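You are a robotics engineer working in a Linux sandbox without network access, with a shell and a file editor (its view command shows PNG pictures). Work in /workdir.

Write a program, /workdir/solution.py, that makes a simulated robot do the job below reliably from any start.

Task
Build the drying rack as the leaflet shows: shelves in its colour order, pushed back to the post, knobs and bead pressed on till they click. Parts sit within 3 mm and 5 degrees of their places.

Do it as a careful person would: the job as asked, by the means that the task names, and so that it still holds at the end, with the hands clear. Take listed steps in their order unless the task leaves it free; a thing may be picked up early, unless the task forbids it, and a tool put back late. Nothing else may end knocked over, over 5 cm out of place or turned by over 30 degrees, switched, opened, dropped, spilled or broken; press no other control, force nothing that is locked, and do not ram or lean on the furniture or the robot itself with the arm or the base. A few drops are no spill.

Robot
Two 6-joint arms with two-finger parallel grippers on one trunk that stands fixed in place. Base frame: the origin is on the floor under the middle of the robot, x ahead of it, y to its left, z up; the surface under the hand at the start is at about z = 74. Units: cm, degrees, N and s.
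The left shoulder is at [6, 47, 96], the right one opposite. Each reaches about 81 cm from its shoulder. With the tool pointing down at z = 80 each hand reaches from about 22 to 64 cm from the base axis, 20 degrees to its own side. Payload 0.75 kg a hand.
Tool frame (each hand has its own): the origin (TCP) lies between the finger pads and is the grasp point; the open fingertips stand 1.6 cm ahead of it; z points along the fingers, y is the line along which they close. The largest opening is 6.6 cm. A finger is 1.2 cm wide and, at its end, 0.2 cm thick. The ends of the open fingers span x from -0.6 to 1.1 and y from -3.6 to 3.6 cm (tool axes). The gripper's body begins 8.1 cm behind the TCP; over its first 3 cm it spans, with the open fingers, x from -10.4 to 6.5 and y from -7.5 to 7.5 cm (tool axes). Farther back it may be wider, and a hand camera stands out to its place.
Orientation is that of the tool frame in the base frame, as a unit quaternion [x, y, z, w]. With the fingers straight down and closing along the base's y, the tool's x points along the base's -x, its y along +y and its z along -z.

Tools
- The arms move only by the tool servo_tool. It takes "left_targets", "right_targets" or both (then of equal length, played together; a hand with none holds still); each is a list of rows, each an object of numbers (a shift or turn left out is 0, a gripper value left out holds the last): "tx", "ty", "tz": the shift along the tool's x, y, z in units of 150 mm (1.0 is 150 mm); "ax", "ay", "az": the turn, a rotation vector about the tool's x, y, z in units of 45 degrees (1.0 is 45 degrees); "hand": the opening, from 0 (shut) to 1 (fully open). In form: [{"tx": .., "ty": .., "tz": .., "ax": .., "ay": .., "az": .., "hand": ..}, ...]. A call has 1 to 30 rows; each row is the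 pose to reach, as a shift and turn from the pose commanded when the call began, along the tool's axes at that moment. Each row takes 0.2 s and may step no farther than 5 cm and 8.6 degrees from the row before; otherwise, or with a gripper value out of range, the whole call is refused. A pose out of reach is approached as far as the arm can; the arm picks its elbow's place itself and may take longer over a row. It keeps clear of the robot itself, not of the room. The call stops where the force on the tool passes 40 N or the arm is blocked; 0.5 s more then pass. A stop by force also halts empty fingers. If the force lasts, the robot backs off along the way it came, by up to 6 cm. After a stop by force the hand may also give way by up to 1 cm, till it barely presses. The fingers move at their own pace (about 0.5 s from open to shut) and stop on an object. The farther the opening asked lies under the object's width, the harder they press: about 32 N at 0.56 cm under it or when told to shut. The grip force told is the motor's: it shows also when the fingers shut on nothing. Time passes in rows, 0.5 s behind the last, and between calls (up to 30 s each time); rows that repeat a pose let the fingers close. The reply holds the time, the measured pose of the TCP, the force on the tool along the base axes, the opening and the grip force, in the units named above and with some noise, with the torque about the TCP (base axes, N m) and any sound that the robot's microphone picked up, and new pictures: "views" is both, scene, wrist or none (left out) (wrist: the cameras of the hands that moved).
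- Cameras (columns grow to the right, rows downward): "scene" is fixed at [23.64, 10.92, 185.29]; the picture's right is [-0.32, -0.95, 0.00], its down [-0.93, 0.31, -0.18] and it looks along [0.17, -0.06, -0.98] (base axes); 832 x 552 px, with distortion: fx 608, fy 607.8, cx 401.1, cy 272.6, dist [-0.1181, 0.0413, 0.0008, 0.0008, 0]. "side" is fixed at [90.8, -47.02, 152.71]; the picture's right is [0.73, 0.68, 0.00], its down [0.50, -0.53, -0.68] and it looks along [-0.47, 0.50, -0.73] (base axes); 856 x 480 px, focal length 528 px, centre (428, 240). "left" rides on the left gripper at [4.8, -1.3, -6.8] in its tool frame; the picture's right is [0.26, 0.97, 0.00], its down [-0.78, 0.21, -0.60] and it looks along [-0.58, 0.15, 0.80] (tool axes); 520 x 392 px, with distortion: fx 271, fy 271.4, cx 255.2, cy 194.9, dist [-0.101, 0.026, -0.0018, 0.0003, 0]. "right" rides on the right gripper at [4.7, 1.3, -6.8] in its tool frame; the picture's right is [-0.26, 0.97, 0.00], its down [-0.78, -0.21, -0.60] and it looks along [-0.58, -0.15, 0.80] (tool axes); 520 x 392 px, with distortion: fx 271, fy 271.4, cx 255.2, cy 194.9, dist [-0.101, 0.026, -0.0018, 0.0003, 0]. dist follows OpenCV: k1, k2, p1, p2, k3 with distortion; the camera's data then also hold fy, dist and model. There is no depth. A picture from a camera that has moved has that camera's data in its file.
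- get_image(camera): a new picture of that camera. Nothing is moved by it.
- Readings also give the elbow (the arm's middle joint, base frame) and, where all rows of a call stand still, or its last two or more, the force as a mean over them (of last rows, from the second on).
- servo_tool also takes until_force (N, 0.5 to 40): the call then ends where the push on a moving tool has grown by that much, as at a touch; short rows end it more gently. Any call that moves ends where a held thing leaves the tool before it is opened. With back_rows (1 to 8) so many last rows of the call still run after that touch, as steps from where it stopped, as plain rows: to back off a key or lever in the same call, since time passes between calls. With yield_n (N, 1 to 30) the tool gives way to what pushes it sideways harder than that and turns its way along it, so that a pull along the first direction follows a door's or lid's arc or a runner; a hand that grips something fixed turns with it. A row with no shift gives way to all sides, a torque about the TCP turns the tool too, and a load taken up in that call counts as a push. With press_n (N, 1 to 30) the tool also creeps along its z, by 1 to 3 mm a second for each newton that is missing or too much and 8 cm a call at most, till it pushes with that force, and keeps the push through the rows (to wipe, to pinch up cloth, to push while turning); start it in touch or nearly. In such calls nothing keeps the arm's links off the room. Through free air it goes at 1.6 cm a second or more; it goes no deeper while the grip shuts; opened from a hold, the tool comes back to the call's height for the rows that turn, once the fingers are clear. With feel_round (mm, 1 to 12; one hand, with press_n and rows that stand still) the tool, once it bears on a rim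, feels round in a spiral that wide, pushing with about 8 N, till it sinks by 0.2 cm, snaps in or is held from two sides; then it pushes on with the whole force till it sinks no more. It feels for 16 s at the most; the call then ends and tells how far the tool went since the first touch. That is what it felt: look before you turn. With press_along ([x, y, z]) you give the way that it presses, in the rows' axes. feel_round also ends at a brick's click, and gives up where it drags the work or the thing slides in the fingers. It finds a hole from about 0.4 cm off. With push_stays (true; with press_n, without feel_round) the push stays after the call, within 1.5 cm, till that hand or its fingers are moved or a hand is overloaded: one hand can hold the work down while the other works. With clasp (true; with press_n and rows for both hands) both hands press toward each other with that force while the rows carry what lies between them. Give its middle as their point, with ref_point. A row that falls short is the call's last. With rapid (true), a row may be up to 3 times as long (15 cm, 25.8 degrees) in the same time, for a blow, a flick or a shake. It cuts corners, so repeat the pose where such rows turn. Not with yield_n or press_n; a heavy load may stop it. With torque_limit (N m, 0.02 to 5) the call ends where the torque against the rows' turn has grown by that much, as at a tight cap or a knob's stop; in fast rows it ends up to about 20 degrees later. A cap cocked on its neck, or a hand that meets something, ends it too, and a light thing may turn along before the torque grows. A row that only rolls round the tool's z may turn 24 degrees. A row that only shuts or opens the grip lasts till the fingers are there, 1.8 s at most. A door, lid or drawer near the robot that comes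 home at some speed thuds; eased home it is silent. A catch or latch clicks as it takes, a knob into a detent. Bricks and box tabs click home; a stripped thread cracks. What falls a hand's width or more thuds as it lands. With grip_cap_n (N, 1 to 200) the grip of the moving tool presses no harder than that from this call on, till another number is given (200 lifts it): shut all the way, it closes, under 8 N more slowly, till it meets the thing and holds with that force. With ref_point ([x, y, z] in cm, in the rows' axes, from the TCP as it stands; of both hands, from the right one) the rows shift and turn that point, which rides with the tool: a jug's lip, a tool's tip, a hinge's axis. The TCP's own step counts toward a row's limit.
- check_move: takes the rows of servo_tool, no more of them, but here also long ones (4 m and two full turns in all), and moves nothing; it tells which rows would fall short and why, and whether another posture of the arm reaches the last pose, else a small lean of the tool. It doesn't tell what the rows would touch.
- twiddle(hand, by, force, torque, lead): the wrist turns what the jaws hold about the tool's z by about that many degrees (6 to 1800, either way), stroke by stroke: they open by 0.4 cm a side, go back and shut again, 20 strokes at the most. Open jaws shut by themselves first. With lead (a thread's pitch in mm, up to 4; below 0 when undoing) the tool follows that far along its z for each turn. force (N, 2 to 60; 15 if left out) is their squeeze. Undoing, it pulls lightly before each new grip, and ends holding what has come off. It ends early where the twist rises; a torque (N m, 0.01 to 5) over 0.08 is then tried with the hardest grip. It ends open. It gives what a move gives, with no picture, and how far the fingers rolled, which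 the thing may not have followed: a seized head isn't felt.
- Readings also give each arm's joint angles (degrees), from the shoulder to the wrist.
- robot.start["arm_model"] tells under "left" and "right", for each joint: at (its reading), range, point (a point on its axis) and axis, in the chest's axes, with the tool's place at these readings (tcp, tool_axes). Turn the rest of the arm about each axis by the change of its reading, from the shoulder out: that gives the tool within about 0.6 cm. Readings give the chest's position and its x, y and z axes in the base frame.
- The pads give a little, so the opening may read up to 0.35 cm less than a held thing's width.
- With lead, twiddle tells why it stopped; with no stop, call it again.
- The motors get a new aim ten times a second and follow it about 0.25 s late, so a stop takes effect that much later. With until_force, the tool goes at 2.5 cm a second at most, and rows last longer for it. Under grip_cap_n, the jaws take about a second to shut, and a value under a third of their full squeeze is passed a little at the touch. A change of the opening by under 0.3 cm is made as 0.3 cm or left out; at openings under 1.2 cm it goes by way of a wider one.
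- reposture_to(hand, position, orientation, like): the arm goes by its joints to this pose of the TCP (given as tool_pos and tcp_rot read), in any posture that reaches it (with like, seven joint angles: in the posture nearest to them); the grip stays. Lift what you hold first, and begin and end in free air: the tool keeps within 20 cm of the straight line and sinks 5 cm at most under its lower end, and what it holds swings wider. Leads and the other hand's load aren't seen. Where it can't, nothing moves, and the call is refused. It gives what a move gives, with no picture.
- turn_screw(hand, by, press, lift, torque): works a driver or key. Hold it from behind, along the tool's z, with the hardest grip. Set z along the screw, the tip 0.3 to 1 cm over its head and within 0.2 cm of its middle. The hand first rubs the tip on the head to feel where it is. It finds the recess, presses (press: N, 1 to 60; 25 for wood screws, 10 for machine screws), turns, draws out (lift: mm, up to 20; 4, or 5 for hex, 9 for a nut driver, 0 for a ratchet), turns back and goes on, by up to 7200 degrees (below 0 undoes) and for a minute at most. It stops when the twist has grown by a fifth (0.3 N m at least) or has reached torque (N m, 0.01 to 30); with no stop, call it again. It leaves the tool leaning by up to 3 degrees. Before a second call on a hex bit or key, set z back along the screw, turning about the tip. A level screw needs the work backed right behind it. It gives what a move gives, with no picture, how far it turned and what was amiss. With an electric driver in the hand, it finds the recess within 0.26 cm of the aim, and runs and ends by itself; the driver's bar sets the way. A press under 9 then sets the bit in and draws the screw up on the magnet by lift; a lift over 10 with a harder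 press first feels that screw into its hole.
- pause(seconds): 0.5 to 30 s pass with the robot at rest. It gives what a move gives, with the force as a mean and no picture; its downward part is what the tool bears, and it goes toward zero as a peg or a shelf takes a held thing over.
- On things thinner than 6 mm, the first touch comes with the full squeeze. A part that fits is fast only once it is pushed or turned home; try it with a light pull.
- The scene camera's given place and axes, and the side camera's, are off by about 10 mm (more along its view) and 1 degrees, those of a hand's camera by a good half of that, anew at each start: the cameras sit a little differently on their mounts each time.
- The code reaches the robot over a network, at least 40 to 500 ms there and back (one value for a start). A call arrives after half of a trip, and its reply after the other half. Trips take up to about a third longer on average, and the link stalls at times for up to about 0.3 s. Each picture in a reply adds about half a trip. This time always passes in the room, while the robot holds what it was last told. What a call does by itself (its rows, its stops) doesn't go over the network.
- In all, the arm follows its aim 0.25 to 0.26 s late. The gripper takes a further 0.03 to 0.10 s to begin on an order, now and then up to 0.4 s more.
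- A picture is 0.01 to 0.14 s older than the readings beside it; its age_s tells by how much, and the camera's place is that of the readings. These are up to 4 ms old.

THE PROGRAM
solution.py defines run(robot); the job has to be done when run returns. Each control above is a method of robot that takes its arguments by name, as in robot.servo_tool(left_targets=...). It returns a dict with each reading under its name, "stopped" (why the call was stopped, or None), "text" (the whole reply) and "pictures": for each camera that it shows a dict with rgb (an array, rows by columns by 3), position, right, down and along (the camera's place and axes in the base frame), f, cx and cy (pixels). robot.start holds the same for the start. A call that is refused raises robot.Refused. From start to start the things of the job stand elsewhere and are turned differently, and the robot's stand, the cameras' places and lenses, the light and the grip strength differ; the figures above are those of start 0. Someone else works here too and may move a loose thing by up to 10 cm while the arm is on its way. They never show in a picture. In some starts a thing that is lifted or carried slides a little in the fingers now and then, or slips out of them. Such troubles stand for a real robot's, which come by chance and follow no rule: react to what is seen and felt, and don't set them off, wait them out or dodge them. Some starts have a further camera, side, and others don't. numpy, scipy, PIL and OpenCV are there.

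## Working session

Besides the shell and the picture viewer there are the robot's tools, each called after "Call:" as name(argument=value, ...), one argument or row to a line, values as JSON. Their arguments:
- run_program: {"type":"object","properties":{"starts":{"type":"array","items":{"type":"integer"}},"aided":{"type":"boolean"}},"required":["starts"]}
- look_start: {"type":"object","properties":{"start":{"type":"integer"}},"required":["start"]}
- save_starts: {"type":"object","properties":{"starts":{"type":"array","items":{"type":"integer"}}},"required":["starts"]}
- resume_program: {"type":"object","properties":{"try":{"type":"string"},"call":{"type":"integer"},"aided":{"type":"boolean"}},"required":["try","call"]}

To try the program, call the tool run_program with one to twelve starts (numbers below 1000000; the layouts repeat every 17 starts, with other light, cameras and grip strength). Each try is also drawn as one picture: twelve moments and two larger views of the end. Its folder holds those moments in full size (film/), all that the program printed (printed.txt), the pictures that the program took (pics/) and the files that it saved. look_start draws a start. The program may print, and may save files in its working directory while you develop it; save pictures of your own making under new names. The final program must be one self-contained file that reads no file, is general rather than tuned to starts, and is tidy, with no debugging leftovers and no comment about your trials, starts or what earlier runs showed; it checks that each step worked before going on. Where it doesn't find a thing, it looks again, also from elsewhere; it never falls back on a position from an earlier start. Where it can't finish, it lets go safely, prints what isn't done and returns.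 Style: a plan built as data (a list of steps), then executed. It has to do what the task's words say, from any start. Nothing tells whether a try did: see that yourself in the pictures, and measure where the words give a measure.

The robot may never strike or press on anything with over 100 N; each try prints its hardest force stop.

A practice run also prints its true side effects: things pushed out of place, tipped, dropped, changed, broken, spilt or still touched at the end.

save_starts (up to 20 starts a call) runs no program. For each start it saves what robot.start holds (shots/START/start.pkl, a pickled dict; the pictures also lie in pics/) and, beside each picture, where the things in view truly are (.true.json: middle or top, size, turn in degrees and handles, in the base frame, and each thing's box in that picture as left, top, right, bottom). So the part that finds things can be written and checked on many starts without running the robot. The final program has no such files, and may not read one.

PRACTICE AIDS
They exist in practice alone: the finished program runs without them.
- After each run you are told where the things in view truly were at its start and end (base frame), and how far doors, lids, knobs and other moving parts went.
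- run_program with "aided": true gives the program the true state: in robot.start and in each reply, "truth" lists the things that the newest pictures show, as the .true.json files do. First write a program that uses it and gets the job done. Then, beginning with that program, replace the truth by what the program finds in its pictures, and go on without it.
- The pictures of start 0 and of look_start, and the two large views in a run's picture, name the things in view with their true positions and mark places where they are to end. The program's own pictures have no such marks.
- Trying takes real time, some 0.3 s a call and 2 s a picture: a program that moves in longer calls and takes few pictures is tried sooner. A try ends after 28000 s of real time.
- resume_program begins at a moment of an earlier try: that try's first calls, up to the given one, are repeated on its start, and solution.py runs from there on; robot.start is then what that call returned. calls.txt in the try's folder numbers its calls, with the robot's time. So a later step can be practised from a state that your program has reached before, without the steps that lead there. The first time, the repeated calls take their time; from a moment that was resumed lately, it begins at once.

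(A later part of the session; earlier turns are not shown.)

View /workdir/v/m.jpg

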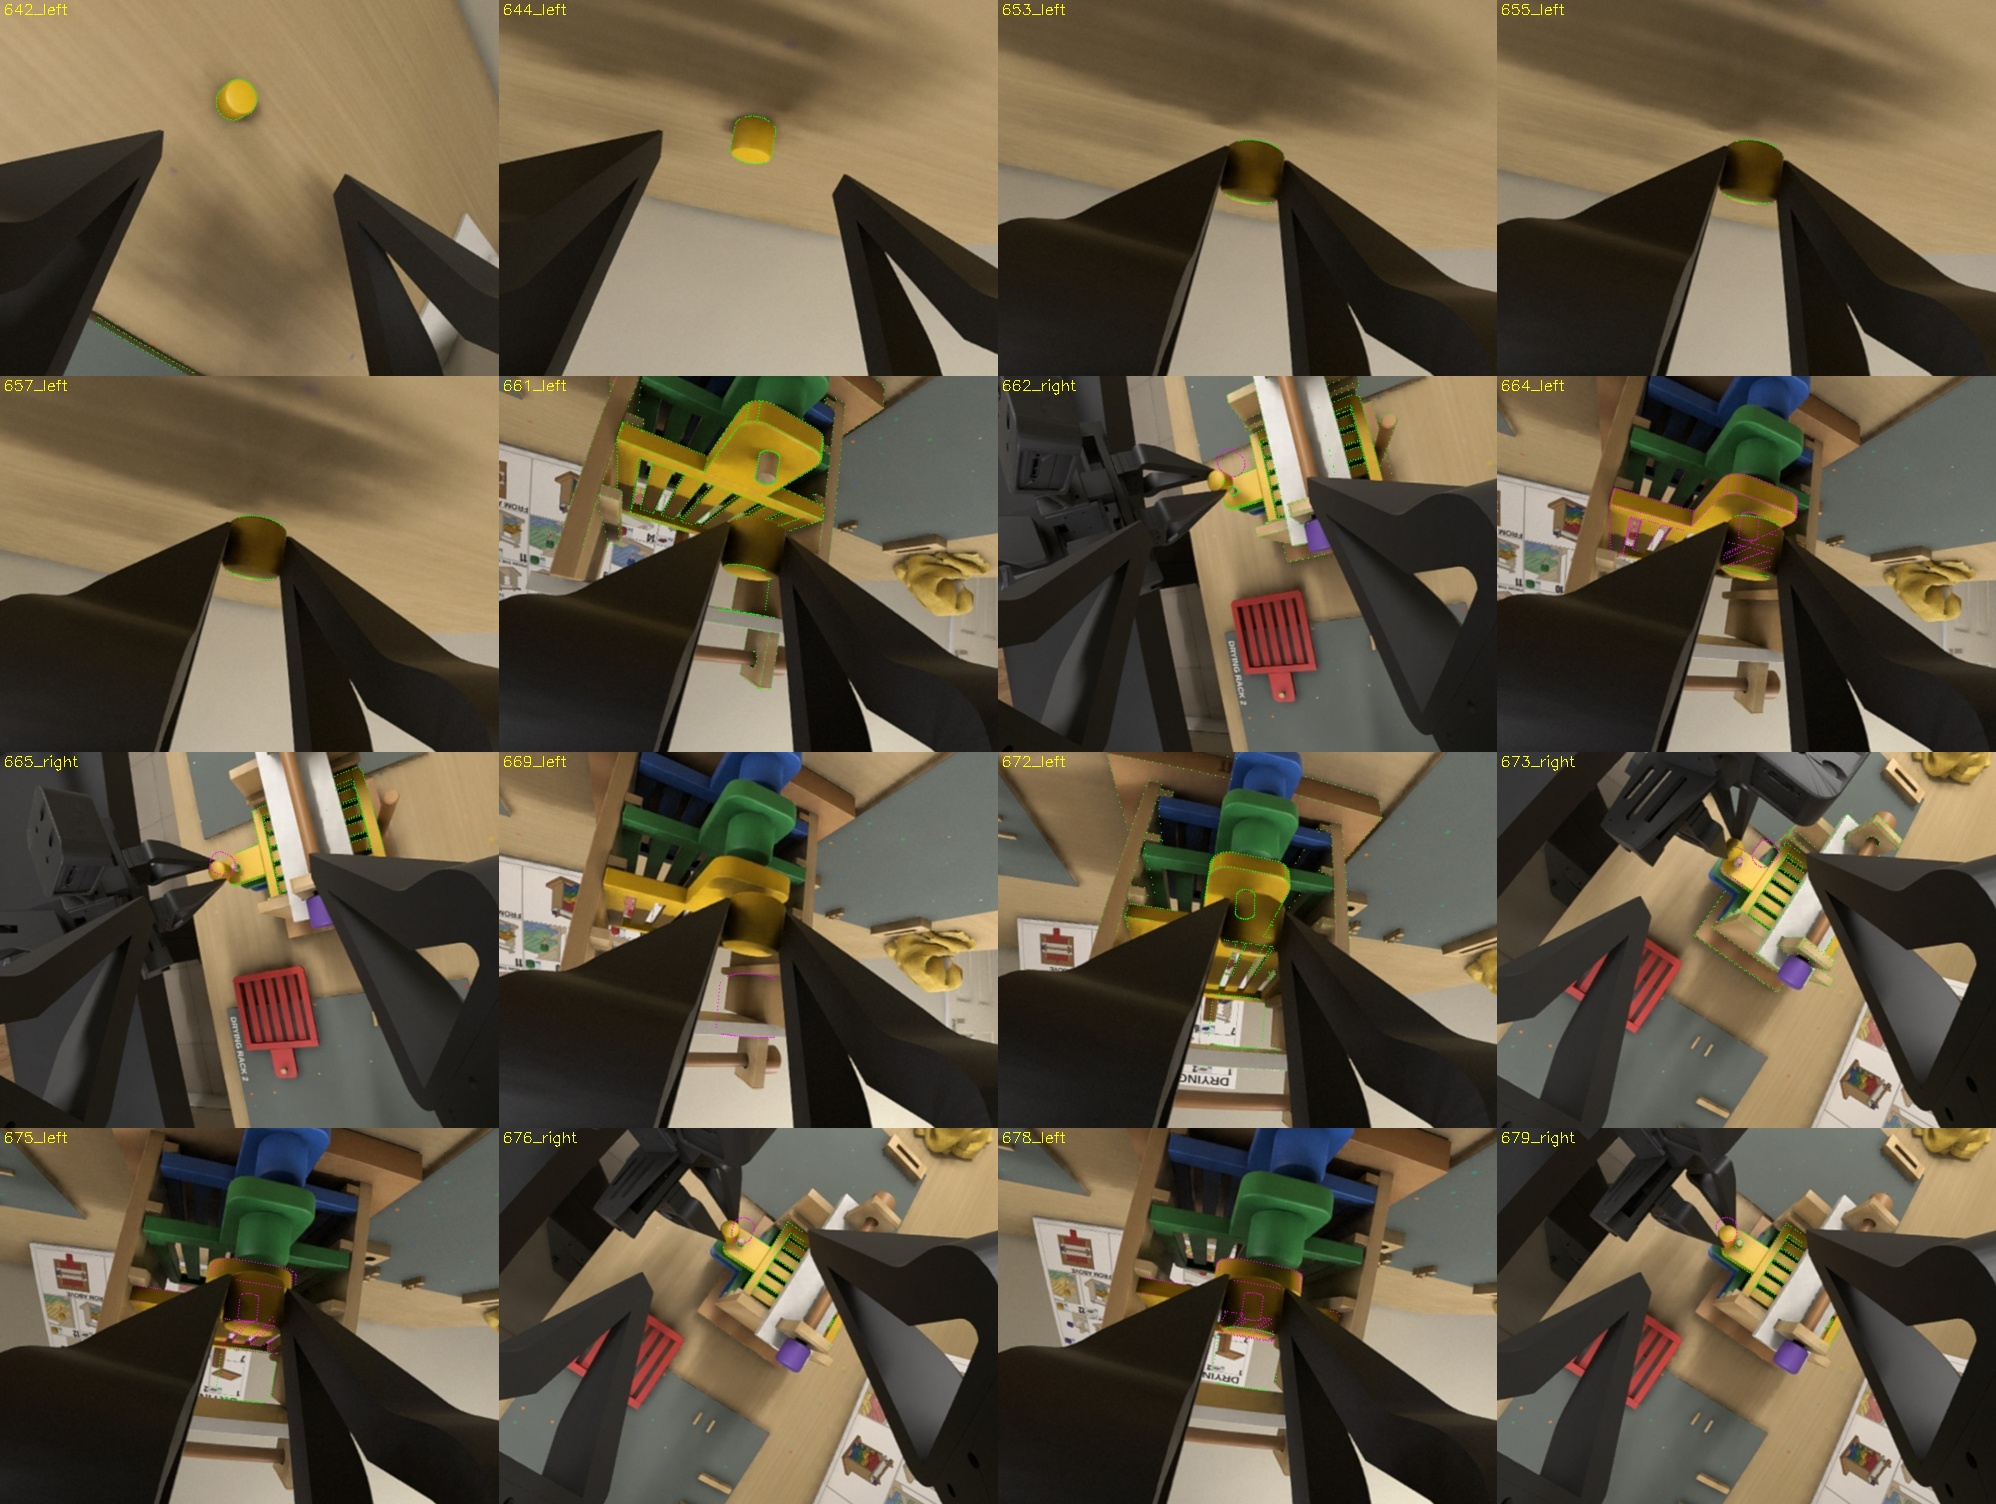

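```bash
cd /workdir && cat src/i_eyes.py src/d_view.py
```

```text
# ------------------------------------------------------------------- seeing

SURE, FAINT = 0.5, 0.38
SHIFTED = spread((0.7, 0.7, 0.15), (2, 2, 7))
SLIPPED = spread((0.9, 0.05, 1.1), (1.5, 8, 1.5))


class Eyes:
    """Fits the things' shapes to pictures and tells the belief."""

    def __init__(self, robot, belief, arms):
        self.robot, self.belief, self.arms = robot, belief, arms
        self.to_tool, self.details, self.joined, self.gains = {}, {}, {}, {}
        self.slack = {"base": spread((0.7, 0.7, 0.01), (0.05, 0.05, 7)),
                      **{board: spread((0.5, 0.5, 0.03), (0.1, 0.1, 2)) for board in BOARDS}}
        for camera, picture in robot.start["pictures"].items():
            if camera in SIDE:
                self.to_tool[camera] = inv(camera_pose(picture)) @ tool_of(robot.start, camera)
                mount = find_mount(camera, [(View(picture), arms.opening[camera])])[0]
                belief.put(camera + " camera", mount, spread((0.03, 0.03, 0.06), 0.25), camera)
            else:
                T = camera_pose(picture)
                axes = twice(T[:3, :3])
                belief.put(camera + " camera", T, axes @ spread((1.0, 1.0, 1.8), 1.0) @ axes.T)

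    def picture(self, camera):
        reply = self.robot.get_image(camera=camera)
        picture = reply["pictures"][camera]
        self.arms.listen(reply)
        if camera in SIDE:
            self.arms.read_tool(camera, camera_pose(picture) @ self.to_tool[camera], self.belief.joints[camera])
        return View(picture, self.gains.get(camera, 1.0))

    def balance(self, camera, view, board):
        """Learn a camera's colour cast from a grey board."""
        P = apply(self.belief.pose(board, camera + " camera"), [(x, y, BOARD) for x in range(-13, 14) for y in range(-14, 15)])
        rgb = sample(view.image, view.project(P)[None])[0][view.shows(P)]
        casts = tint(rgb) - TINTS["board"]
        casts = casts[(np.linalg.norm(casts, axis=1) < 0.3) & (rgb[:, 1] > 50)]
        if len(casts) > 60:
            self.gains[camera] = view.gains * np.exp(-1.15 * np.insert(np.median(casts, 0), 1, 0))

    def screens(self, camera, members):
        """What may stand between a camera and some things."""
        belief, found = self.belief, []
        back = inv(belief.pose(camera + " camera"))
        for hand in SIDE:
            if hand == camera:
                found += finger_screens(belief.local[hand + " camera"], self.arms.opening[hand])
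            else:
                found.append((arm_boxes(hand, self.arms.posture(hand), self.arms.opening[hand]), back, 0.1))
        return found + [(kind.shape, back @ belief.pose(other), -0.04) for other, kind in KINDS.items()
                        if other in belief.local and other not in (*members, *BOARDS)]

    def members(self, name):
        """The thing and the parts that are fast on it, with their poses on it."""
        return {name: np.eye(4), **self.joined.get(name, {})}

    def model(self, camera, name):
        """The edges of a thing with all that is joined to it, or of a detail, and what may hide them from a camera."""
        members, *within = self.details.get(name) or [self.members(name)]
        return Group([(KINDS[other].shape, T) for other, T in members.items()], *within), self.screens(camera, members)

    def mind(self, detail, name, members, middle, reach, cm):
        """Make a frame of the edges within reach of a point of a thing; they may lie so many cm off their place."""
        self.details[detail] = members, middle, reach
        self.belief.put(detail, np.eye(4), spread(cm, 0.001), name)

    def in_fingers(self, name, cov):
        """The covariance of a held thing's pose that comes of its moving about the fingertips."""
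        arm = lever(self.belief.local[name][:3, 3] - FINGERTIP)
        return arm @ cov @ arm.T

    def verdicts(self, camera, *names):
        """Take a picture, and tell for each thing what is seen of it."""
        view = self.picture(camera)
        return {name: self.see(camera, view, name) for name in names}

    def look(self, camera, *names):
        """Take a picture, and tell which of the things it shows where they are thought to be, or near there."""
        return {name for name, seen in self.verdicts(camera, *names).items() if seen}

    def see(self, camera, view, name):
        """True if the thing is found, False if it is missing, None if too little of it can be seen."""
        belief, eye = self.belief, camera + " camera"
        prior, doubt = belief.pose(name, eye), belief.doubt(name, eye)
        axes = twice(belief.pose(belief.parent[name], eye)[:3, :3])
        held = belief.parent[name] in SIDE
        slack = self.in_fingers(name, SLIPPED) if held else self.slack.get(name, SHIFTED)
        (shape, screens), within = self.model(camera, name), name in self.details
        cov = doubt + spread(0.06, 0.2 if within else 0.5)
        match = fit_shape(view, shape, prior, cov, screens)
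        if match is None:
            return None
        across = belief.holder(name) not in (None, camera)
        bold = not within and len(match.points) > 35 and not (across and is_small(name))
        if bold and match.support < SURE + (0 if across else 0.25 if held else 0.12):
            wide = doubt + axes @ slack @ axes.T
            other = fit_shape(view, shape, prior, wide, screens)
            if other is not None and other.support > match.support + (0.2 if across else 0.08) and len(other.points) > 30:
                match, cov = other, wide
        noise, back = self.noise(view, match), twice(match.pose[:3, :3].T)
        seen = belief.likeness(name, eye, back @ noise @ back.T)
        damp = np.linalg.inv(np.eye(6) + match.information @ noise * 0.16)
        information, doubt = damp @ match.information, belief.doubt(seen, eye)
        pull = damp @ ((match.information + np.linalg.inv(cov)) @ offset(prior, match.pose)
                       - match.information @ offset(prior, belief.pose(seen, eye)))
        surprise = pull @ np.linalg.lstsq(information + information @ doubt @ information, pull, rcond=1e-9)[0]
        trace("see", camera, name, view, match, prior, surprise)
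        doubtful = across or surprise > 100 > len(match.points)
        if match.support < (FAINT if surprise < 25 else SURE + 0.15 * doubtful if bold else np.inf):
            return None if surprise < 8 and match.support > 0.75 * FAINT else False
        if name == "bead" and not held and overlap(view, name, match.pose) < 0.25:
            return False
        if surprise > 25:
            belief.loosen(name, slack)
        belief.learn(eye, seen, information, pull)
        if name in BOARDS:
            self.balance(camera, view, name)
        return True

    @staticmethod
    def noise(view, match):
        """How far off a match may be because a picture shows edges a little beside the shape's."""
        middle = match.points.mean(0)
        far, sight = norm(middle), unit(middle)
        aside = match.points - np.outer(match.points @ sight, sight)
        _, sizes, ways = np.linalg.svd(aside / np.sqrt(len(aside)), full_matrices=False)
        size = match.points.std(0).sum() * 0.8
        wide, thin = (0.012 + 0.25 * far / view.focal[0]) / np.clip([size, 1.8 * sizes[1]], 0.2, size)
        axes = lever(match.pose[:3, 3] - middle) @ twice(frame((0, 0, 0), sight, ways[0])[:3, :3])
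        across = 0.008 + 0.0006 * far
        return axes @ spread((across, across, far * (thin + 0.001)), 0.08 + 0.6 * np.array([thin, thin, wide]) / DEG) @ axes.T


def trace(*what):
    pass
# ---------------------------------------------------------------- pictures


def camera_pose(picture):
    R = np.c_[picture["right"], picture["down"], picture["along"]]
    u, _, vt = np.linalg.svd(R)
    return pose(picture["position"], u @ vt)


def sample(image, uv):
    """Bilinear samples of an image at an array of pixel positions."""
    shape = uv.shape[:-1]
    uv = uv.reshape(shape[0], -1, 2).astype(np.float32)
    out = cv2.remap(image, uv, None, cv2.INTER_LINEAR, borderMode=cv2.BORDER_REPLICATE)
    return out.reshape(shape + image.shape[2:])


class View:
    """One picture: its lens, and how well lines at given places fit its edges."""

    BINS = 8

    def __init__(self, picture, gains=1.0):
        self.rgb, self.gains = np.float32(np.asarray(picture["rgb"]) * gains), gains
        self.size = np.array(self.rgb.shape[1::-1])
        self.focal = np.array([picture["f"], picture.get("fy", picture["f"])])
        self.middle = np.array([picture["cx"], picture["cy"]]) + PIXEL_ORIGIN
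        self.dist = np.array(picture.get("dist", np.zeros(5)), float)
        image = cv2.GaussianBlur(self.rgb, (0, 0), 0.7)
        self.image = image
        level = cv2.GaussianBlur(image.mean(2), (0, 0), 2.5)[..., None] + 25
        mix = np.array([[1, 1, 1], [2.4, -2.4, 0], [1.1, 1.1, -2.2]], np.float32) / 3
        colour = image @ mix.T
        self.slope = np.dstack([cv2.Scharr(colour, -1, 1, 0) / 32, cv2.Scharr(colour, -1, 0, 1) / 32])
        self.level = level[..., 0]
        self.maps = {}

    def project(self, P):
        """Pixels of points in the camera's frame."""
        k1, k2, p1, p2, k3 = self.dist
        z = np.maximum(P[..., 2], 0.05)
        x, y = P[..., 0] / z, P[..., 1] / z
        r2 = np.minimum(x * x + y * y, 4.0)
        k = 1 + r2 * (k1 + r2 * (k2 + r2 * k3))
        return np.stack([x * k + 2 * p1 * x * y + p2 * (r2 + 2 * x * x),
                         y * k + p1 * (r2 + 2 * y * y) + 2 * p2 * x * y], -1) * self.focal + self.middle

    def rays(self, uv):
        """Directions in the camera's frame of pixels, scaled to a depth of 1."""
        uv = np.asarray(uv, float)
        P = np.ones(uv.shape[:-1] + (3,))
        P[..., :2] = (uv - self.middle) / self.focal
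        for _ in range(8):
            P[..., :2] += (uv - self.project(P)) / self.focal
        return P

    def shows(self, P, border=3):
        uv = self.project(P)
        return (P[..., 2] > 1) & (uv > border).all(-1) & (uv < self.size - 1 - border).all(-1)

    def lines(self, P, tangents, pivot):
        """Pixels and normals of edge points, and how they move as their body is nudged about a pivot."""
        uv = self.project(P)
        D = np.stack([self.project(P + e * 1e-3) - uv for e in np.eye(3)], -1) * 1e3
        along = np.einsum("nij,nj->ni", D, tangents)
        normal = np.c_[-along[:, 1], along[:, 0]] / (np.linalg.norm(along, axis=1)[:, None] + 1e-9)
        J = np.concatenate([D, np.cross((P - pivot)[:, None], D)], 2)
        return uv, normal, J, np.linalg.norm(along, axis=1)

    def edge_map(self, blur):
        """For each direction, how near each pixel is to an edge that runs that way."""
        if blur not in self.maps:
            gx, gy = self.slope[..., :3], self.slope[..., 3:]
            xx, xy, yy = [np.einsum("ijk,ijk->ij", a, b) for a, b in ((gx, gx), (gx, gy), (gy, gy))]
            size = cv2.sqrt(xx + yy) / self.level
            size = size * size / (size * size + WEAK_EDGE ** 2 * 2)
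            angle = cv2.phase(xx - yy, 2 * xy)
            grow = cv2.getStructuringElement(cv2.MORPH_ELLIPSE, (2 * blur - 1, 2 * blur - 1))
            maps = []
            for k in range(self.BINS):
                m = size * np.maximum(np.cos(angle - np.float32(2 * np.pi * k / self.BINS)), 0) ** 2
                maps.append(cv2.GaussianBlur(cv2.dilate(m, grow), (0, 0), blur * 0.6))
            self.maps[blur] = np.array(maps)
        return self.maps[blur]

    def crossings(self, uv, normal, reach):
        """The edges met along each normal: their distances and strengths (0 to 1)."""
        steps = np.arange(-reach - 1, reach + 2)
        tangent = np.c_[normal[:, 1], -normal[:, 0]]
        grid = uv[:, None] + steps[None, :, None] * normal[:, None]
        slope = sum(sample(self.slope, grid + k * tangent[:, None]) for k in (-1.2, 0, 1.2)) / 3
        across = np.linalg.norm(slope[..., :3] * normal[:, None, :1] + slope[..., 3:] * normal[:, None, 1:], axis=2)
        along = np.linalg.norm(slope[..., :3] * tangent[:, None, :1] + slope[..., 3:] * tangent[:, None, 1:], axis=2)
        a, b, c = across[:, :-2], across[:, 1:-1], across[:, 2:]
        peak = (b > a) & (b >= c)
        place = steps[1:-1] + np.where(peak, 0.5 * (a - c) / np.minimum(a - 2 * b + c, -1e-6), 0)
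        size = np.maximum(b - 1.5 * along[:, 1:-1], 0) / sample(self.level, grid[:, 1:-1])
        strength = np.where(peak, size ** 2 / (size ** 2 + WEAK_EDGE ** 2), 0)
        best = np.argsort(-strength, axis=1)[:, :5]
        return np.take_along_axis(place, best, 1), np.take_along_axis(strength, best, 1)


PIXEL_ORIGIN = 0.0
WEAK_EDGE = 0.016


def visible_edges(view, shape, T, screens, spacing=4.0, limit=600):
    """The edge points of a shape at pose T (camera frame) that nothing hides, thinned out evenly.

    screens lists (shape, pose in the camera's frame, margin) of what may stand before it.
    """
    eye = inv(T)[:3, 3]
    points, tangents = shape.outline(eye)
    P = apply(T, points)
    index = np.flatnonzero(view.shows(P))
    if len(index):
        pixels = np.linalg.norm(view.project(P[index] + tangents[index] @ T[:3, :3].T * EDGE_STEP)
                                - view.project(P[index]), axis=1)
        run = np.cumsum(pixels)
        spacing = max(min(spacing, run[-1] / 40), 1.0, run[-1] / (limit * 2.2))
        index = index[np.diff(np.floor(run / spacing), prepend=-1) > 0]
        index = index[~shape.hides(eye, points[index], -0.025)]
    for other, place, margin in screens:
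        if len(index):
            back = inv(place)
            index = index[~other.hides(back[:3, 3], apply(back, P[index]), margin)]
    return points[index], tangents[index], index


@dataclass
class Match:
    """A shape fitted to a picture."""
    pose: np.ndarray
    information: np.ndarray
    support: float
    points: np.ndarray
    cost: float


def refine(view, points, tangents, T, prior, weight, widths):
    """Pull edge points onto the picture's edges; weight is the inverse covariance about the prior pose."""
    for width in widths:
        uv, normal, J, _ = view.lines(apply(T, points), tangents @ T[:3, :3].T, T[:3, 3])
        J = np.einsum("ni,nij->nj", normal, J)
        place, strength = view.crossings(uv, normal, int(2.5 * width + 1.5))
        start, d = offset(prior, T), np.zeros(6)
        noise = (0.3 ** 2 + 0.2 * width ** 2) * max(1.0, len(points) / 25)
        for _ in range(4):
            near = strength * np.exp(-0.5 * ((place - (J @ d)[:, None]) / width) ** 2)
            share = near / (near.sum(1, keepdims=True) + 0.25)
            H = (J * share.sum(1)[:, None]).T @ J / noise
            d = np.linalg.solve(H + weight, J.T @ (share * place).sum(1) / noise - weight @ start)
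        T = nudge(T, d)
    d = offset(prior, T)
    return Match(T, H, float(near.max(1).mean()), apply(T, points), float(d @ weight @ d))


def fit_shape(view, shape, prior, cov, screens=(), tries=5):
    """The pose of a shape in the camera's frame that fits the picture best, near a prior pose."""
    points, tangents, _ = visible_edges(view, shape, prior, screens)
    if len(points) < 12:
        return None
    weight = np.linalg.inv(cov)
    starts = search_poses(view, points, tangents, prior, cov, tries)
    found = [refine(view, points, tangents, T, prior, weight, (2.5, 1.6, 1.0)) for T in starts]
    best = max(found, key=lambda m: m.support - 0.004 * m.cost)
    points, tangents, _ = visible_edges(view, shape, best.pose, screens, 3.0)
    if len(points) < 12:
        return None
    return refine(view, points, tangents, best.pose, prior, weight, (1.2, 0.8, 0.8))


def search_poses(view, points, tangents, prior, cov, keep):
    """A random search, ever narrower, for poses whose edges lie on the picture's."""
    rng = np.random.default_rng(1)
    pick = np.linspace(0, len(points) - 1, min(len(points), 130)).astype(int)
    P, tangents = apply(prior, points[pick]), tangents[pick] @ prior[:3, :3].T
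    uv, normal, J, _ = view.lines(P, tangents, prior[:3, 3])
    root = np.linalg.cholesky(cov)
    _, spread, modes = np.linalg.svd(np.einsum("ni,nij->nj", normal, J) @ root / np.sqrt(len(P)), full_matrices=False)
    if spread[0] < 1.2:
        return [prior]
    modes = root @ modes.T
    bins = np.round(np.arctan2(normal[:, 1], normal[:, 0]) / np.pi * view.BINS).astype(int) % view.BINS
    J = (J @ modes).reshape(-1, 6).astype(np.float32)

    def score(z, blur):
        at = uv + (z.astype(np.float32) @ J.T).reshape(len(z), -1, 2)
        u, v = np.clip(np.round(at), 0, view.size - 1).astype(int).transpose(2, 0, 1)
        return view.edge_map(blur)[bins, v, u].mean(1) - 0.004 * (z * z).sum(1)

    def best_apart(z, value, count, apart):
        chosen = []
        for i in np.argsort(-value)[:400]:
            if len(chosen) < count and all(norm((z[i] - c) * spread) > apart for c in chosen):
                chosen.append(z[i])
        return np.array(chosen)

    count = int(np.clip(60 * np.prod(np.maximum(spread / 2.5, 1)), 300, 9000))
    z = rng.normal(size=(count, 6)) * np.where(spread > 1, 1.3, 0)
    for blur, count, step in ((4, 4 * keep, 2.2), (2, 2 * keep, 1.0)) if spread[0] > 4 else ((2, 2 * keep, 1.0),):
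        z = best_apart(z, score(z, blur), count, blur * 0.8)
        for _ in range(3):
            near = z[:, None] + rng.normal(size=(len(z), 30, 6)) * np.minimum(step / spread, 0.6)
            near[:, 0] = z
            z = near[np.arange(len(z)), score(near.reshape(-1, 6), blur).reshape(len(z), -1).argmax(1)]
    return [prior] + [nudge(prior, modes @ c) for c in best_apart(z, score(z, 2), keep, 1.5)]


def find_mount(hand, shots):
    """Where a hand's camera truly sits, from its fingers in pictures given as (view, opening)."""
    nominal = inv(CAMERA_MOUNT[hand])
    lever = np.eye(6)
    lever[:3, 3:] = -skew(nominal[:3, 3])
    cov = lever @ np.diag([0.5, 0.5, 0.6] + [0.35 * DEG] * 3) ** 2 @ lever.T
    weight = np.linalg.inv(cov)
    sets = []
    for view, opening in shots:
        points = np.concatenate([FINGERS[w].points + EY * w * opening / 2 for w in (-1, 1)])
        tangents = np.concatenate([FINGERS[w].tangents for w in (-1, 1)])
        keep = view.shows(apply(nominal, points), 12)
        sets.append((view, points[keep], tangents[keep]))
    view, points, tangents = sets[0]
    starts = search_poses(view, points, tangents, nominal, cov, 10)
    found = [refine(view, points, tangents, T, nominal, weight, (3, 2, 1.2, 0.8)) for T in starts]

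    def worth(m):
        uv, normal, _, _ = view.lines(apply(m.pose, points), tangents @ m.pose[:3, :3].T, m.pose[:3, 3])
        sides = [sample(view.image, (uv + k * normal)[None])[0].max(1) for k in (-3, 3)]
        return m.support - 0.004 * m.cost - np.mean(np.minimum(*sides) > 80)

    best = max(found, key=worth)
    T = best.pose
    for _ in range(2):
        total, pull = weight.copy(), weight @ offset(T, nominal)
        for view, points, tangents in sets:
            m = refine(view, points, tangents, T, T, weight, (1.5, 0.8, 0.8))
            total += m.information
            pull += (m.information + weight) @ offset(T, m.pose)
        T = nudge(T, np.linalg.solve(total, pull))
    return inv(T), best.support
```

```bash
cd /workdir && cat src/e_parts.py; sed -n 60,161p src/f_belief.py
```

```text
# ------------------------------------------------------------------ the kit
# The rack's frame is that of its base: x to the right, y to the back, z up from the base's top.

TABLE = 74.0
BOARD, BOARD_HALF = 0.6, (15.0, 16.5)
BASE = (8.8, 7.6, 2.0)
SLOT_X, SLOT_Y, POST_Y = 6.1, -0.8, 5.63
TENON, PANEL_TOP, EAR_HOLE, EAR_TOP = 1.6, 15.0, 18.2, 19.9
PLATE = 0.43
RAILS = [1.28 + 3.5 * level for level in range(4)]
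POST = (0.595, 15.0)
POST_DEPTH = 1.8
ROD_HEAD, ROD_LENGTH, ROD_TIP = 1.7, 14.7, 1.0
SHELF_HALF, SHELF_HIGH, TONGUE_END, PEG_Y, PEG_TOP = 5.75, 0.82, -10.32, -8.84, 1.77
KNOB = (1.05, 0.9)
BEAD = (1.1, 1.0)


@dataclass
class Grip:
    """The tool's pose in a thing's frame, the width between the fingers, and how much it is disliked."""
    tool: np.ndarray
    width: float
    cost: float


@dataclass
class Kind:
    """What is known of a sort of thing: turns are the ways in which it is like itself, rests those in which it can lie."""
    shape: Shape
    boxes: Boxes
    grips: list = ()
    turns: list = (np.eye(4),)
    rests: list = (np.eye(4),)


def grips(point, across, way, width, tilts, cost=0.0, flips=(1, -1)):
    """Pinches whose fingertips reach a point along a way, tilted about the line between them."""
    found = []
    for tilt in tilts:
        tip = np.array(point, float) - np.multiply(way, 0.49 * abs(math.sin(tilt * DEG)))
        for flip in flips:
            tool = frame(tip, rot(np.multiply(across, tilt * DEG)) @ way, np.multiply(across, flip))
            found.append(Grip(tool @ shift(-0.38, 0, -TIP), width, cost + (tilt / 45) ** 2))
    return found


SPINS = [turn(EZ, a * DEG) for a in range(0, 360, 15)]
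LYING = turn(EX, 90 * DEG)
UPSIDE_DOWN = turn(EX, np.pi)
LEANING = shift(z=1.0) @ turn(EX, 58.6 * DEG)


def base_kind():
    x, y, high = BASE
    a, b, front, back = SLOT_X - 0.483, SLOT_X + 0.483, SLOT_Y - 3.04, SLOT_Y + 3.04
    spans = [(-x, x, -y, front, -high, 0), (-x, x, back, y, -high, 0), (-a, a, front, back, -high, 0),
             (b, x, front, back, -high, 0), (-x, -b, front, back, -high, 0)]
    shape = Shape([box(*s) for s in spans], rims=[((0, POST_Y, 0), EZ, 0.615)])
    walls = [g for side in (-1, 1)
             for g in grips((side * (b + x) / 2, SLOT_Y, -0.85), EX, -EZ, x - b, range(-45, 46, 15))]
    return Kind(shape, Boxes.of((-x, x, -y, y, -high, 0)), walls, rests=[shift(z=high)])


def panel_kind(inward):
    """A side panel whose rails lie toward +x (inward 1) or -x."""
    t, face = PLATE, inward * (PLATE + 0.8)
    ear = Solid([(a * (t - c), b * (1.6 - c), z) for a in (-1, 1) for b in (-1, 1)
                 for c, z in ((0, PANEL_TOP), (0, EAR_TOP - 0.2), (0.18, EAR_TOP))])
    rails = [Solid([(x, y, top - down) for x in (inward * t, face)
                    for y, down in ((-5.5, 0.7), (-5.5, 0.3), (-4.85, 0), (5.5, 0), (5.5, 0.7))]) for top in RAILS]
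    plate, tenon = (-t, t, -5.5, 5.5, 0, PANEL_TOP), (-t, t, -2.98, 2.98, -TENON, 0)
    foot = Solid([(a * (t - c), b * (2.98 - c), z) for a in (-1, 1) for b in (-1, 1)
                  for c, z in ((0, 0), (0, 0.2 - TENON), (0.18, -TENON))])
    shape = Shape([box(*plate), foot, ear] + rails, rims=[((x, 0, EAR_HOLE), EX, 0.58) for x in (-t, t)])
    boxes = Boxes.of(plate, tenon, (-t, t, -1.6, 1.6, PANEL_TOP, EAR_TOP),
                     *[(inward * t, face, -5.5, 5.5, top - 0.7, top) for top in RAILS])
    pinches = grips((0, 0, EAR_HOLE - 1.9), EX, -EZ, 2 * t, range(-50, 51, 10))
    for grip in pinches:
        foot_in_view = -0.1 < grip.tool[2, 0] < 0.4
        grip.cost += 0.0 if foot_in_view else 0.8
    return Kind(shape, boxes, pinches, rests=[shift(z=t) @ turn(EY, -inward * 90 * DEG)])


def post_kind():
    r, length = POST
    pinches = [g for deep, cost in ((2.4, 0.0), (1.2, 0.5))
               for g in grips((0, 0, length - deep), EX, -EZ, 2 * r, (0, 8, 16, 20, 24, 32, 40, 48, 56), cost)]
    return Kind(Shape([drum(r, 0, length, bevel=0.1)]), Boxes.of((-r, r, -r, r, 0, length)), pinches,
                [turn(EZ, a * DEG) for a in np.arange(0, 360, 7.5)], [shift(z=r) @ LYING])


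def yoke_kind():
    a, b, h = SLOT_X - 0.5, SLOT_X + 0.5, PLATE
    spans = [(-8, 8, -2.6, -1.64, -h, h), (-8, 8, 1.64, 2.6, -h, h), (-a, a, -1.64, 1.64, -h, h),
             (b, 8, -1.64, 1.64, -h, h), (-8, -b, -1.64, 1.64, -h, h)]
    pinches = [g for x in (0, 4) for deep, cost in ((0.25, 0.0), (-0.14, 0.8))
               for g in grips((x, 0, -h - deep), EY, -EZ, 5.2, range(-40, 41, 10), cost + 0.2 * x)]
    return Kind(Shape([box(*s) for s in spans]), Boxes.of((-8, 8, -2.6, 2.6, -h, h)), pinches,
                [np.eye(4), turn(EZ, np.pi), UPSIDE_DOWN, turn(EY, np.pi)], [shift(z=h)])


def rod_kind():
    """The rod lies along z, with the underside of its head at the origin."""
    shape = Shape([drum(1.095, -ROD_HEAD, 0, bevel=0.2), drum(0.495, 0, ROD_LENGTH - ROD_TIP),
                   drum(0.376, ROD_LENGTH - ROD_TIP, ROD_LENGTH, bevel=0.1)])
    boxes = Boxes.of((-1, 1, -1, 1, -ROD_HEAD, 0), (-0.47, 0.47, -0.47, 0.47, 0, ROD_LENGTH))
    return Kind(shape, boxes, grips((0, -0.7, -0.85), EX, -EY, 2.11, range(-50, 11, 10), flips=(1,)), SPINS,
                [shift(z=1.1) @ turn(EX, 92.5 * DEG)])


def shelf_kind():
    w, l, h = 5.555, SHELF_HALF, SHELF_HIGH
    inner = l - 0.94
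    back = Solid([(a * (w - dx), l - dy, z) for a in (-1, 1) for z in (0, h)
                  for dx, dy in ((0, 0.94), (0, 0.475), (0.41, 0))])
    outline = [(1.69, -l)] + [(0.94 + 0.75 * math.cos(a), TONGUE_END + 0.75 - 0.75 * math.sin(a))
                              for a in np.arange(4) * np.pi / 6]
    solids = [box(-w, w, -l, -inner, 0, h), back, box(-w, 0.97 - w, -inner, inner, 0, h),
              box(w - 0.97, w, -inner, inner, 0, h), drum(0.39, h, PEG_TOP, 0, PEG_Y),
              Solid([(a * x, y, z) for x, y in outline for a in (-1, 1) for z in (0, h)])]
    solids += [box(k * 1.71 - 0.54, k * 1.71 + 0.54, -inner, inner, 0, 0.33) for k in range(-2, 3)]
    boxes = Boxes.of((-w, w, -l, l, 0, h), (-1.69, 1.69, TONGUE_END, -l, 0, h),
                     (-0.39, 0.39, PEG_Y - 0.39, PEG_Y + 0.39, h, PEG_TOP))
    pinches = [g for y, cost in ((-8.8, 0.0), (-7.5, 0.1))
               for g in grips((0, y, 0.12), EX, -EZ, 3.38, (-16, -8, 0, 4, 8, 12, 16, 24, 32), cost)]
    return Kind(Shape(solids), boxes, pinches)


def knob_kind():
    """The knob stands along z with its hole below."""
    r, h = KNOB
    pinches = (grips((0, 0, 0.4 - h), EX, -EZ, 2 * r, (0, 10, 20, 30, 40, 48))
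               + grips((0, 0, h - 0.4), EX, EZ, 2 * r, (40, 50)))
    return Kind(Shape([drum(r, -h, h, bevel=0.2)]), Boxes.of((-r, r, -r, r, -h, h)), pinches, SPINS,
                [shift(z=h), shift(z=r) @ LYING, shift(z=h) @ UPSIDE_DOWN])


def bead_kind():
    """The bead's hole opens toward -z."""
    r, h = BEAD
    return Kind(Shape([drum(r, -h, h, bevel=0.2)], rims=[((0, 0, -h), EZ, 0.5)]), Boxes.of((-r, r, -r, r, -h, h)),
                grips((0, -0.42, 0.1), EX, -EY, 2 * r, (-45, 0, 20, 30, 38, 45)), SPINS,
                [shift(z=r) @ LYING, shift(z=h), shift(z=h) @ UPSIDE_DOWN])


def board_kind(side):
    """A board that the kit is laid out on, with the holders of its parts."""
    (w, l), x = BOARD_HALF, -12.5 * side
    span = (-w, w, -l, l, 0, BOARD)
    holders = [(x - 1.6, x + 1.6, 5.2, 14.8, 0, 2.2)] + {
        1: [(10, 13, 5, 8, 0, 2.0), (-0.5, 0.5, 11.3, 14.9, 0, 2.0), (6.5, 7.5, 11.3, 14.9, 0, 2.0)],
        -1: [(-5.2, -4.2, 10.4, 15.2, 0, 1.5), (0.2, 1.2, 10.4, 15.2, 0, 1.5), (-12.4, -10.6, 4.8, 7.4, 0, 0.95)]}[side]
    return Kind(Shape([box(*span)]), Boxes.of(span, *holders))


def leaflet_kind():
    """The leaflet leans on its stand, with the middle of its lower edge over the origin."""
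    corners = apply(LEANING, [(-21, 0, 0), (21, 0, 0), (21, 29.7, 0), (-21, 29.7, 0)])
    shape = Shape([], lines=zip(corners, np.roll(corners, 1, 0)), blank=[Solid([*corners, *corners + EY * 0.2])])
    return Kind(shape, Boxes.join([Boxes.of((-21, 21, 0, 29.7, -3, 0), margin=1.0).at(LEANING), Boxes.of((-21, 21, 9, 20, 0, 16))]))


TINTS = {"blue": (-0.35, 0.44), "green": (-0.55, -0.5), "yellow": (0.2, -0.95), "red": (0.97, -0.08), "bead": (0.29, 0.56),
         "base": (0.28, -0.37), "rod": (0.28, -0.37), "post": (0.24, -0.35), "panel": (0.2, -0.33), "yoke": (0.03, -0.05),
         "board": (-0.03, -0.06), "table": (0.16, -0.29)}
COLOURS = ("blue", "green", "yellow", "red")
COLOURED = [colour + sort for colour in COLOURS for sort in (" shelf", " knob")]
BOARDS = ("left board", "right board")
HOLDERS = {"left panel": ("left board", shift(-12.5, 10, BOARD + TENON)), "post": ("left board", shift(11.5, 6.5, BOARD)),
           "rod": ("left board", frame((-3.32, 13.1, 2.1), EX, EZ)), "right panel": ("right board", shift(12.5, 10, BOARD + TENON)),
           "yoke": ("right board", shift(-2, 12.8, 2.03)), "bead": ("right board", frame((-11.5, 6.1, 1.7), EX, EZ))}
SOCKETS = {"left panel": TENON, "right panel": TENON, "post": 1.4}
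SHELF_KIND, KNOB_KIND = shelf_kind(), knob_kind()
KINDS = {"base": base_kind(), "left panel": panel_kind(1), "right panel": panel_kind(-1), "post": post_kind(),
         "yoke": yoke_kind(), "rod": rod_kind(), "bead": bead_kind(),
         "left board": board_kind(1), "right board": board_kind(-1), "leaflet": leaflet_kind(),
         **{c + " shelf": SHELF_KIND for c in COLOURS}, **{c + " knob": KNOB_KIND for c in COLOURS}}
        self.cov[self.slots[name], self.slots[name]] += cov

    def fade(self, slot, kept, cov):
        """Let passing errors, whose covariance in the long run is cov, keep only a share of what they were."""
        self.cov[slot] *= kept
        self.cov[:, slot] *= kept
        self.cov[slot, slot] += cov * (1 - kept * kept)

    def arm_moved(self, hand, q):
        """Take new joint readings; what the model of the errors leaves out fades with the way gone."""
        if hand in self.joints:
            kept = math.exp(-(norm((q - self.joints[hand]) * [1.5, 1.5, 1, 0.6, 0.8, 0.5]) / 0.9))
            stop = self.slots[hand].stop
            self.errors[hand][-6:] *= kept
            self.fade(slice(stop - 6, stop), kept, np.diag(self.DRIFT ** 2))
        self.joints[hand] = q

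    def likeness(self, name, camera, cov):
        """The frame in which a camera sees a thing: a little off, by cov, and much alike from one place."""
        key, eye = name + " to the " + camera, self.pose(camera, name)[:3, 3]
        places = self.seen_from.setdefault(name, {})
        if camera not in places:
            self.put(key, np.eye(4), cov, name)
        kept = math.exp(-4 * norm(eye - places.get(camera, eye)) / norm(eye))
        self.fade(self.slots[key], kept, cov)
        self.local[key], places[camera] = blend(np.eye(4), self.local[key], kept), eye
        return key

    def error_terms(self, hand, q):
        """How the errors turn the joints, and how the rest of them nudge the tool."""
        by_joint = np.c_[np.eye(6), np.eye(6)[2] * (math.sin(q[1] + q[2]) * 2 - 1.5)]
        T, rest = forward(hand, q), np.zeros((6, 14))
        rest[:3, :3], rest[3:, 3:5], rest[:3, 5:8], rest[:, 8:] = T[:3, :3], T[:3, :2], np.eye(3), np.eye(6)
        return by_joint, rest

    def reading_for(self, hand, T, near):
        """The joint readings at which the tool truly is at T, or None if it cannot get there."""
        by_joint, rest = self.error_terms(hand, near)
        errors = self.errors[hand]
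        q = inverse(hand, nudge(T, -rest @ errors[7:]), near)
        return None if q is None else q - by_joint @ errors[:7]

    def world(self, name):
        """The pose of a frame in the room, and its change with each number of the filter."""
        J = np.zeros((6, len(self.cov)))
        if name is None:
            return np.eye(4), J
        if name in SIDE:
            by_joint, rest = self.error_terms(name, self.joints[name])
            q = self.joints[name] + by_joint @ self.errors[name][:7]
            J[:, self.slots[name]] = np.c_[jacobian(name, q) @ by_joint, rest]
            return nudge(forward(name, q), rest @ self.errors[name][7:]), J
        P, J = self.world(self.parent[name])
        T = P @ self.local[name]
        J = lever(T[:3, 3] - P[:3, 3]) @ J
        J[:, self.slots[name]] += twice(P[:3, :3])
        return T, J

    def relative(self, origin, name):
        (A, JA), (B, JB) = self.world(origin), self.world(name)
        return inv(A) @ B, twice(A[:3, :3].T) @ (JB - lever(B[:3, 3] - A[:3, 3]) @ JA)

    def pose(self, name, origin=None):
        return self.relative(origin, name)[0]

    def doubt(self, name, origin=None):
        J = self.relative(origin, name)[1]
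        return J @ self.cov @ J.T

    def attach(self, name, parent):
        """From now on the thing rides with another parent."""
        T, J = self.relative(parent, name)
        self.cov[self.slots[name]] = J @ self.cov
        self.cov[:, self.slots[name]] = self.cov @ J.T
        self.local[name], self.parent[name] = T, parent

    def learn(self, origin, name, information, pull):
        """Take a measurement of a relative pose: pull is its information times its offset from the belief."""
        J = self.relative(origin, name)[1]
        link = J @ self.cov
        gain = link.T @ np.linalg.inv(np.eye(6) + information @ link @ J.T)
        self.cov -= gain @ information @ link
        self.cov = (self.cov + self.cov.T) / 2
        change = gain @ pull
        for key, slot in self.slots.items():
            if key in SIDE:
                self.errors[key] += change[slot]
            else:
                self.local[key] = nudge(self.local[key], change[slot])

    def assume(self, origin, name, T, cov):
        """Take it that the thing lies at T, as nearly as cov tells."""
        information = np.linalg.inv(cov)
        self.learn(origin, name, information, information @ offset(self.pose(name, origin), T))

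    def rides(self, name, other):
        """Whether the frame is the other one or rides with it."""
        return name == other or (name in self.parent and self.rides(self.parent[name], other))

    def holder(self, name):
        """The hand that the thing rides with, if any."""
        return next((hand for hand in SIDE if self.rides(name, hand)), None)
```

```bash
cd /workdir && cat dev/lg.sh; grep -n "\"nose\"\|'nose'" -A14 dev/*.py | grep -v "^dev/t[0-9]\|^dev/e[0-9]" | head -40; head -3 runs/055_start147/log.txt; grep -n "step\|STEP\|==" runs/055_start147/log.txt | head -8
```

```text
# usage: lg.sh run step-regex next-regex [grep -v pattern]
awk "/STEP $2/{f=1;next} /STEP /{f=0} f" /workdir/runs/$1/log.txt | grep -v "${3:- see }" | sed "s/ sd \[.*//; s/  */ /g; s/\[ /[/g; s/ \]/]/g; s/'//g; s/[()]//g; s/, / /g" | cut -c1-${W:-150}
dev/devrun.py:29:    elif kind=='nose':
dev/devrun.py:30:        b,h=a; seat=b.seats[h.name]; P=b.belief.pose('nose','mouth')@inv(h.put); sh=b.short(h); S=seat.before(sh)
dev/devrun.py:31:        log('  nose %5.2f'%sh,apply(P,seat.nose)-apply(S,seat.nose),offset(S,P)[3:]/DEG,b.arms.reply[h.hand+'_contact_force'],'lean %.2f'%(b.way(h.name)@(b.belief.pose(seat.parent)-b.belief.pose('base')@b.in_rack(seat.parent))[:3,3]),'sd',np.sqrt(np.diag((lambda L:L@b.belief.doubt('nose','mouth')@L.T)(lever(apply(P,seat.nose)-(P@h.put)[:3,3])))[:3]))
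dev/devrun.py-32-    elif kind=='press':
dev/devrun.py-33-        b,sunk,N,goals=a
dev/devrun.py-34-        log('  press',N,'sunk %.2f'%sunk,*[(hand,offset(goals[hand],b.arms.tool(hand))*U,b.arms.reply[hand+'_contact_force']) for hand in goals])
dev/devrun.py-35-    elif kind=='spot':
dev/devrun.py-36-        cam,name,sc,T=a; t=G.get('truth',{}).get(name)
dev/devrun.py-37-        log('  spot',cam,name,sc,'' if T is None else T[:3,3],'' if t is None or T is None else 'err %s %.0f'%(T[:3,3]-t[:3,3],gap(T,t)[1]/DEG))
dev/devrun.py-38-    elif kind=='hole':
dev/devrun.py-39-        view,name,T,ratio=a; u,v=view.project(T[:3,3]).astype(int); im=np.pad(np.uint8(view.rgb.clip(0,255)),((40,40),(40,40),(0,0)))[v:v+80,u:u+80,::-1]
dev/devrun.py-40-        log('  hole',name,'%.2f slant %.2f'%(ratio,unit(inv(T)[:3,3])[2])); os.makedirs('ov',exist_ok=True); cv2.imwrite('ov/hole_%03d_%03d.png'%(G['robot'].n,ratio*100),im)
dev/devrun.py-41-    elif kind=='trouble': log('TROUBLE',a[0])
dev/devrun.py-42-    elif kind=='seat': log('  seat',a[0],a[1]*U)
dev/devrun.py-43-    else: log(' ',kind,*a)
dev/devrun.py-44-lib.trace=trace
dev/devrun.py-45-def start_truth(layout):
--
dev/e.py:192:        trace("nose", self, hold)
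dev/e.py-193-        if name not in seen:
dev/e.py-194-            raise Trouble("the %s cannot be seen in the fingers" % name)
dev/e.py-195-
dev/e.py-196-    def along(self, hold, shorts, aside=(0, 0), free=False):
dev/e.py-197-        """Take the part through points of its way in."""
dev/e.py-198-        poses, way = [self.tool_for(hold, d, aside) for d in shorts], self.way(hold.name)
dev/e.py-199-        point = self.nose(hold) if abs(way[2]) < 0.5 else None
dev/e.py-200-        path = self.arms.readings(hold.hand, poses, point, None if self.seats[hold.name].slides else way)
dev/e.py-201-        self.arms.run(hold.hand, path, free=free)
dev/e.py-202-
dev/e.py-203-    def aim(self, hold, gate, aside, cameras):
dev/e.py-204-        """Draw the nose back and bring it to the brink of an opening, until it is seen to stand before it."""
dev/e.py-205-        for _ in range(3):
dev/e.py-206-            back = np.arange(self.short(hold), gate + BRINK + STROKE[0], 0.7)[1:]
--
dev/e.py:218:            trace("nose", self, hold)
dev/e.py-219-            now = self.short(hold)
dev/e.py-220-            if now < short + 0.25 or abs(now - gate) < 0.12 or (extra and before - now < 0.1):
dev/e.py-221-                break
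dev/e.py-222-        if self.short(hold) < short + 0.3:
dev/e.py-223-            self.sight(hold, cameras)
   0    0.0 STEP survey
   3    6.0   spot scene leaflet [0.82] [66.1  -0.49 73.22] 
   3    6.0   see scene leaflet sup 0.97 n 195 far 115 sur 1 [ 0.01  0.05  0.23  1.01 -0.11  0.04]
1:   0    0.0 STEP survey
31:   9   22.8 STEP leaflet
34:  10   22.8 STEP base
49:  45   83.0 STEP left panel
109:  78  126.0 STEP right panel
207: 125  188.8 STEP post
257: 155  230.2 STEP push
261: 168  255.4 STEP yoke
```

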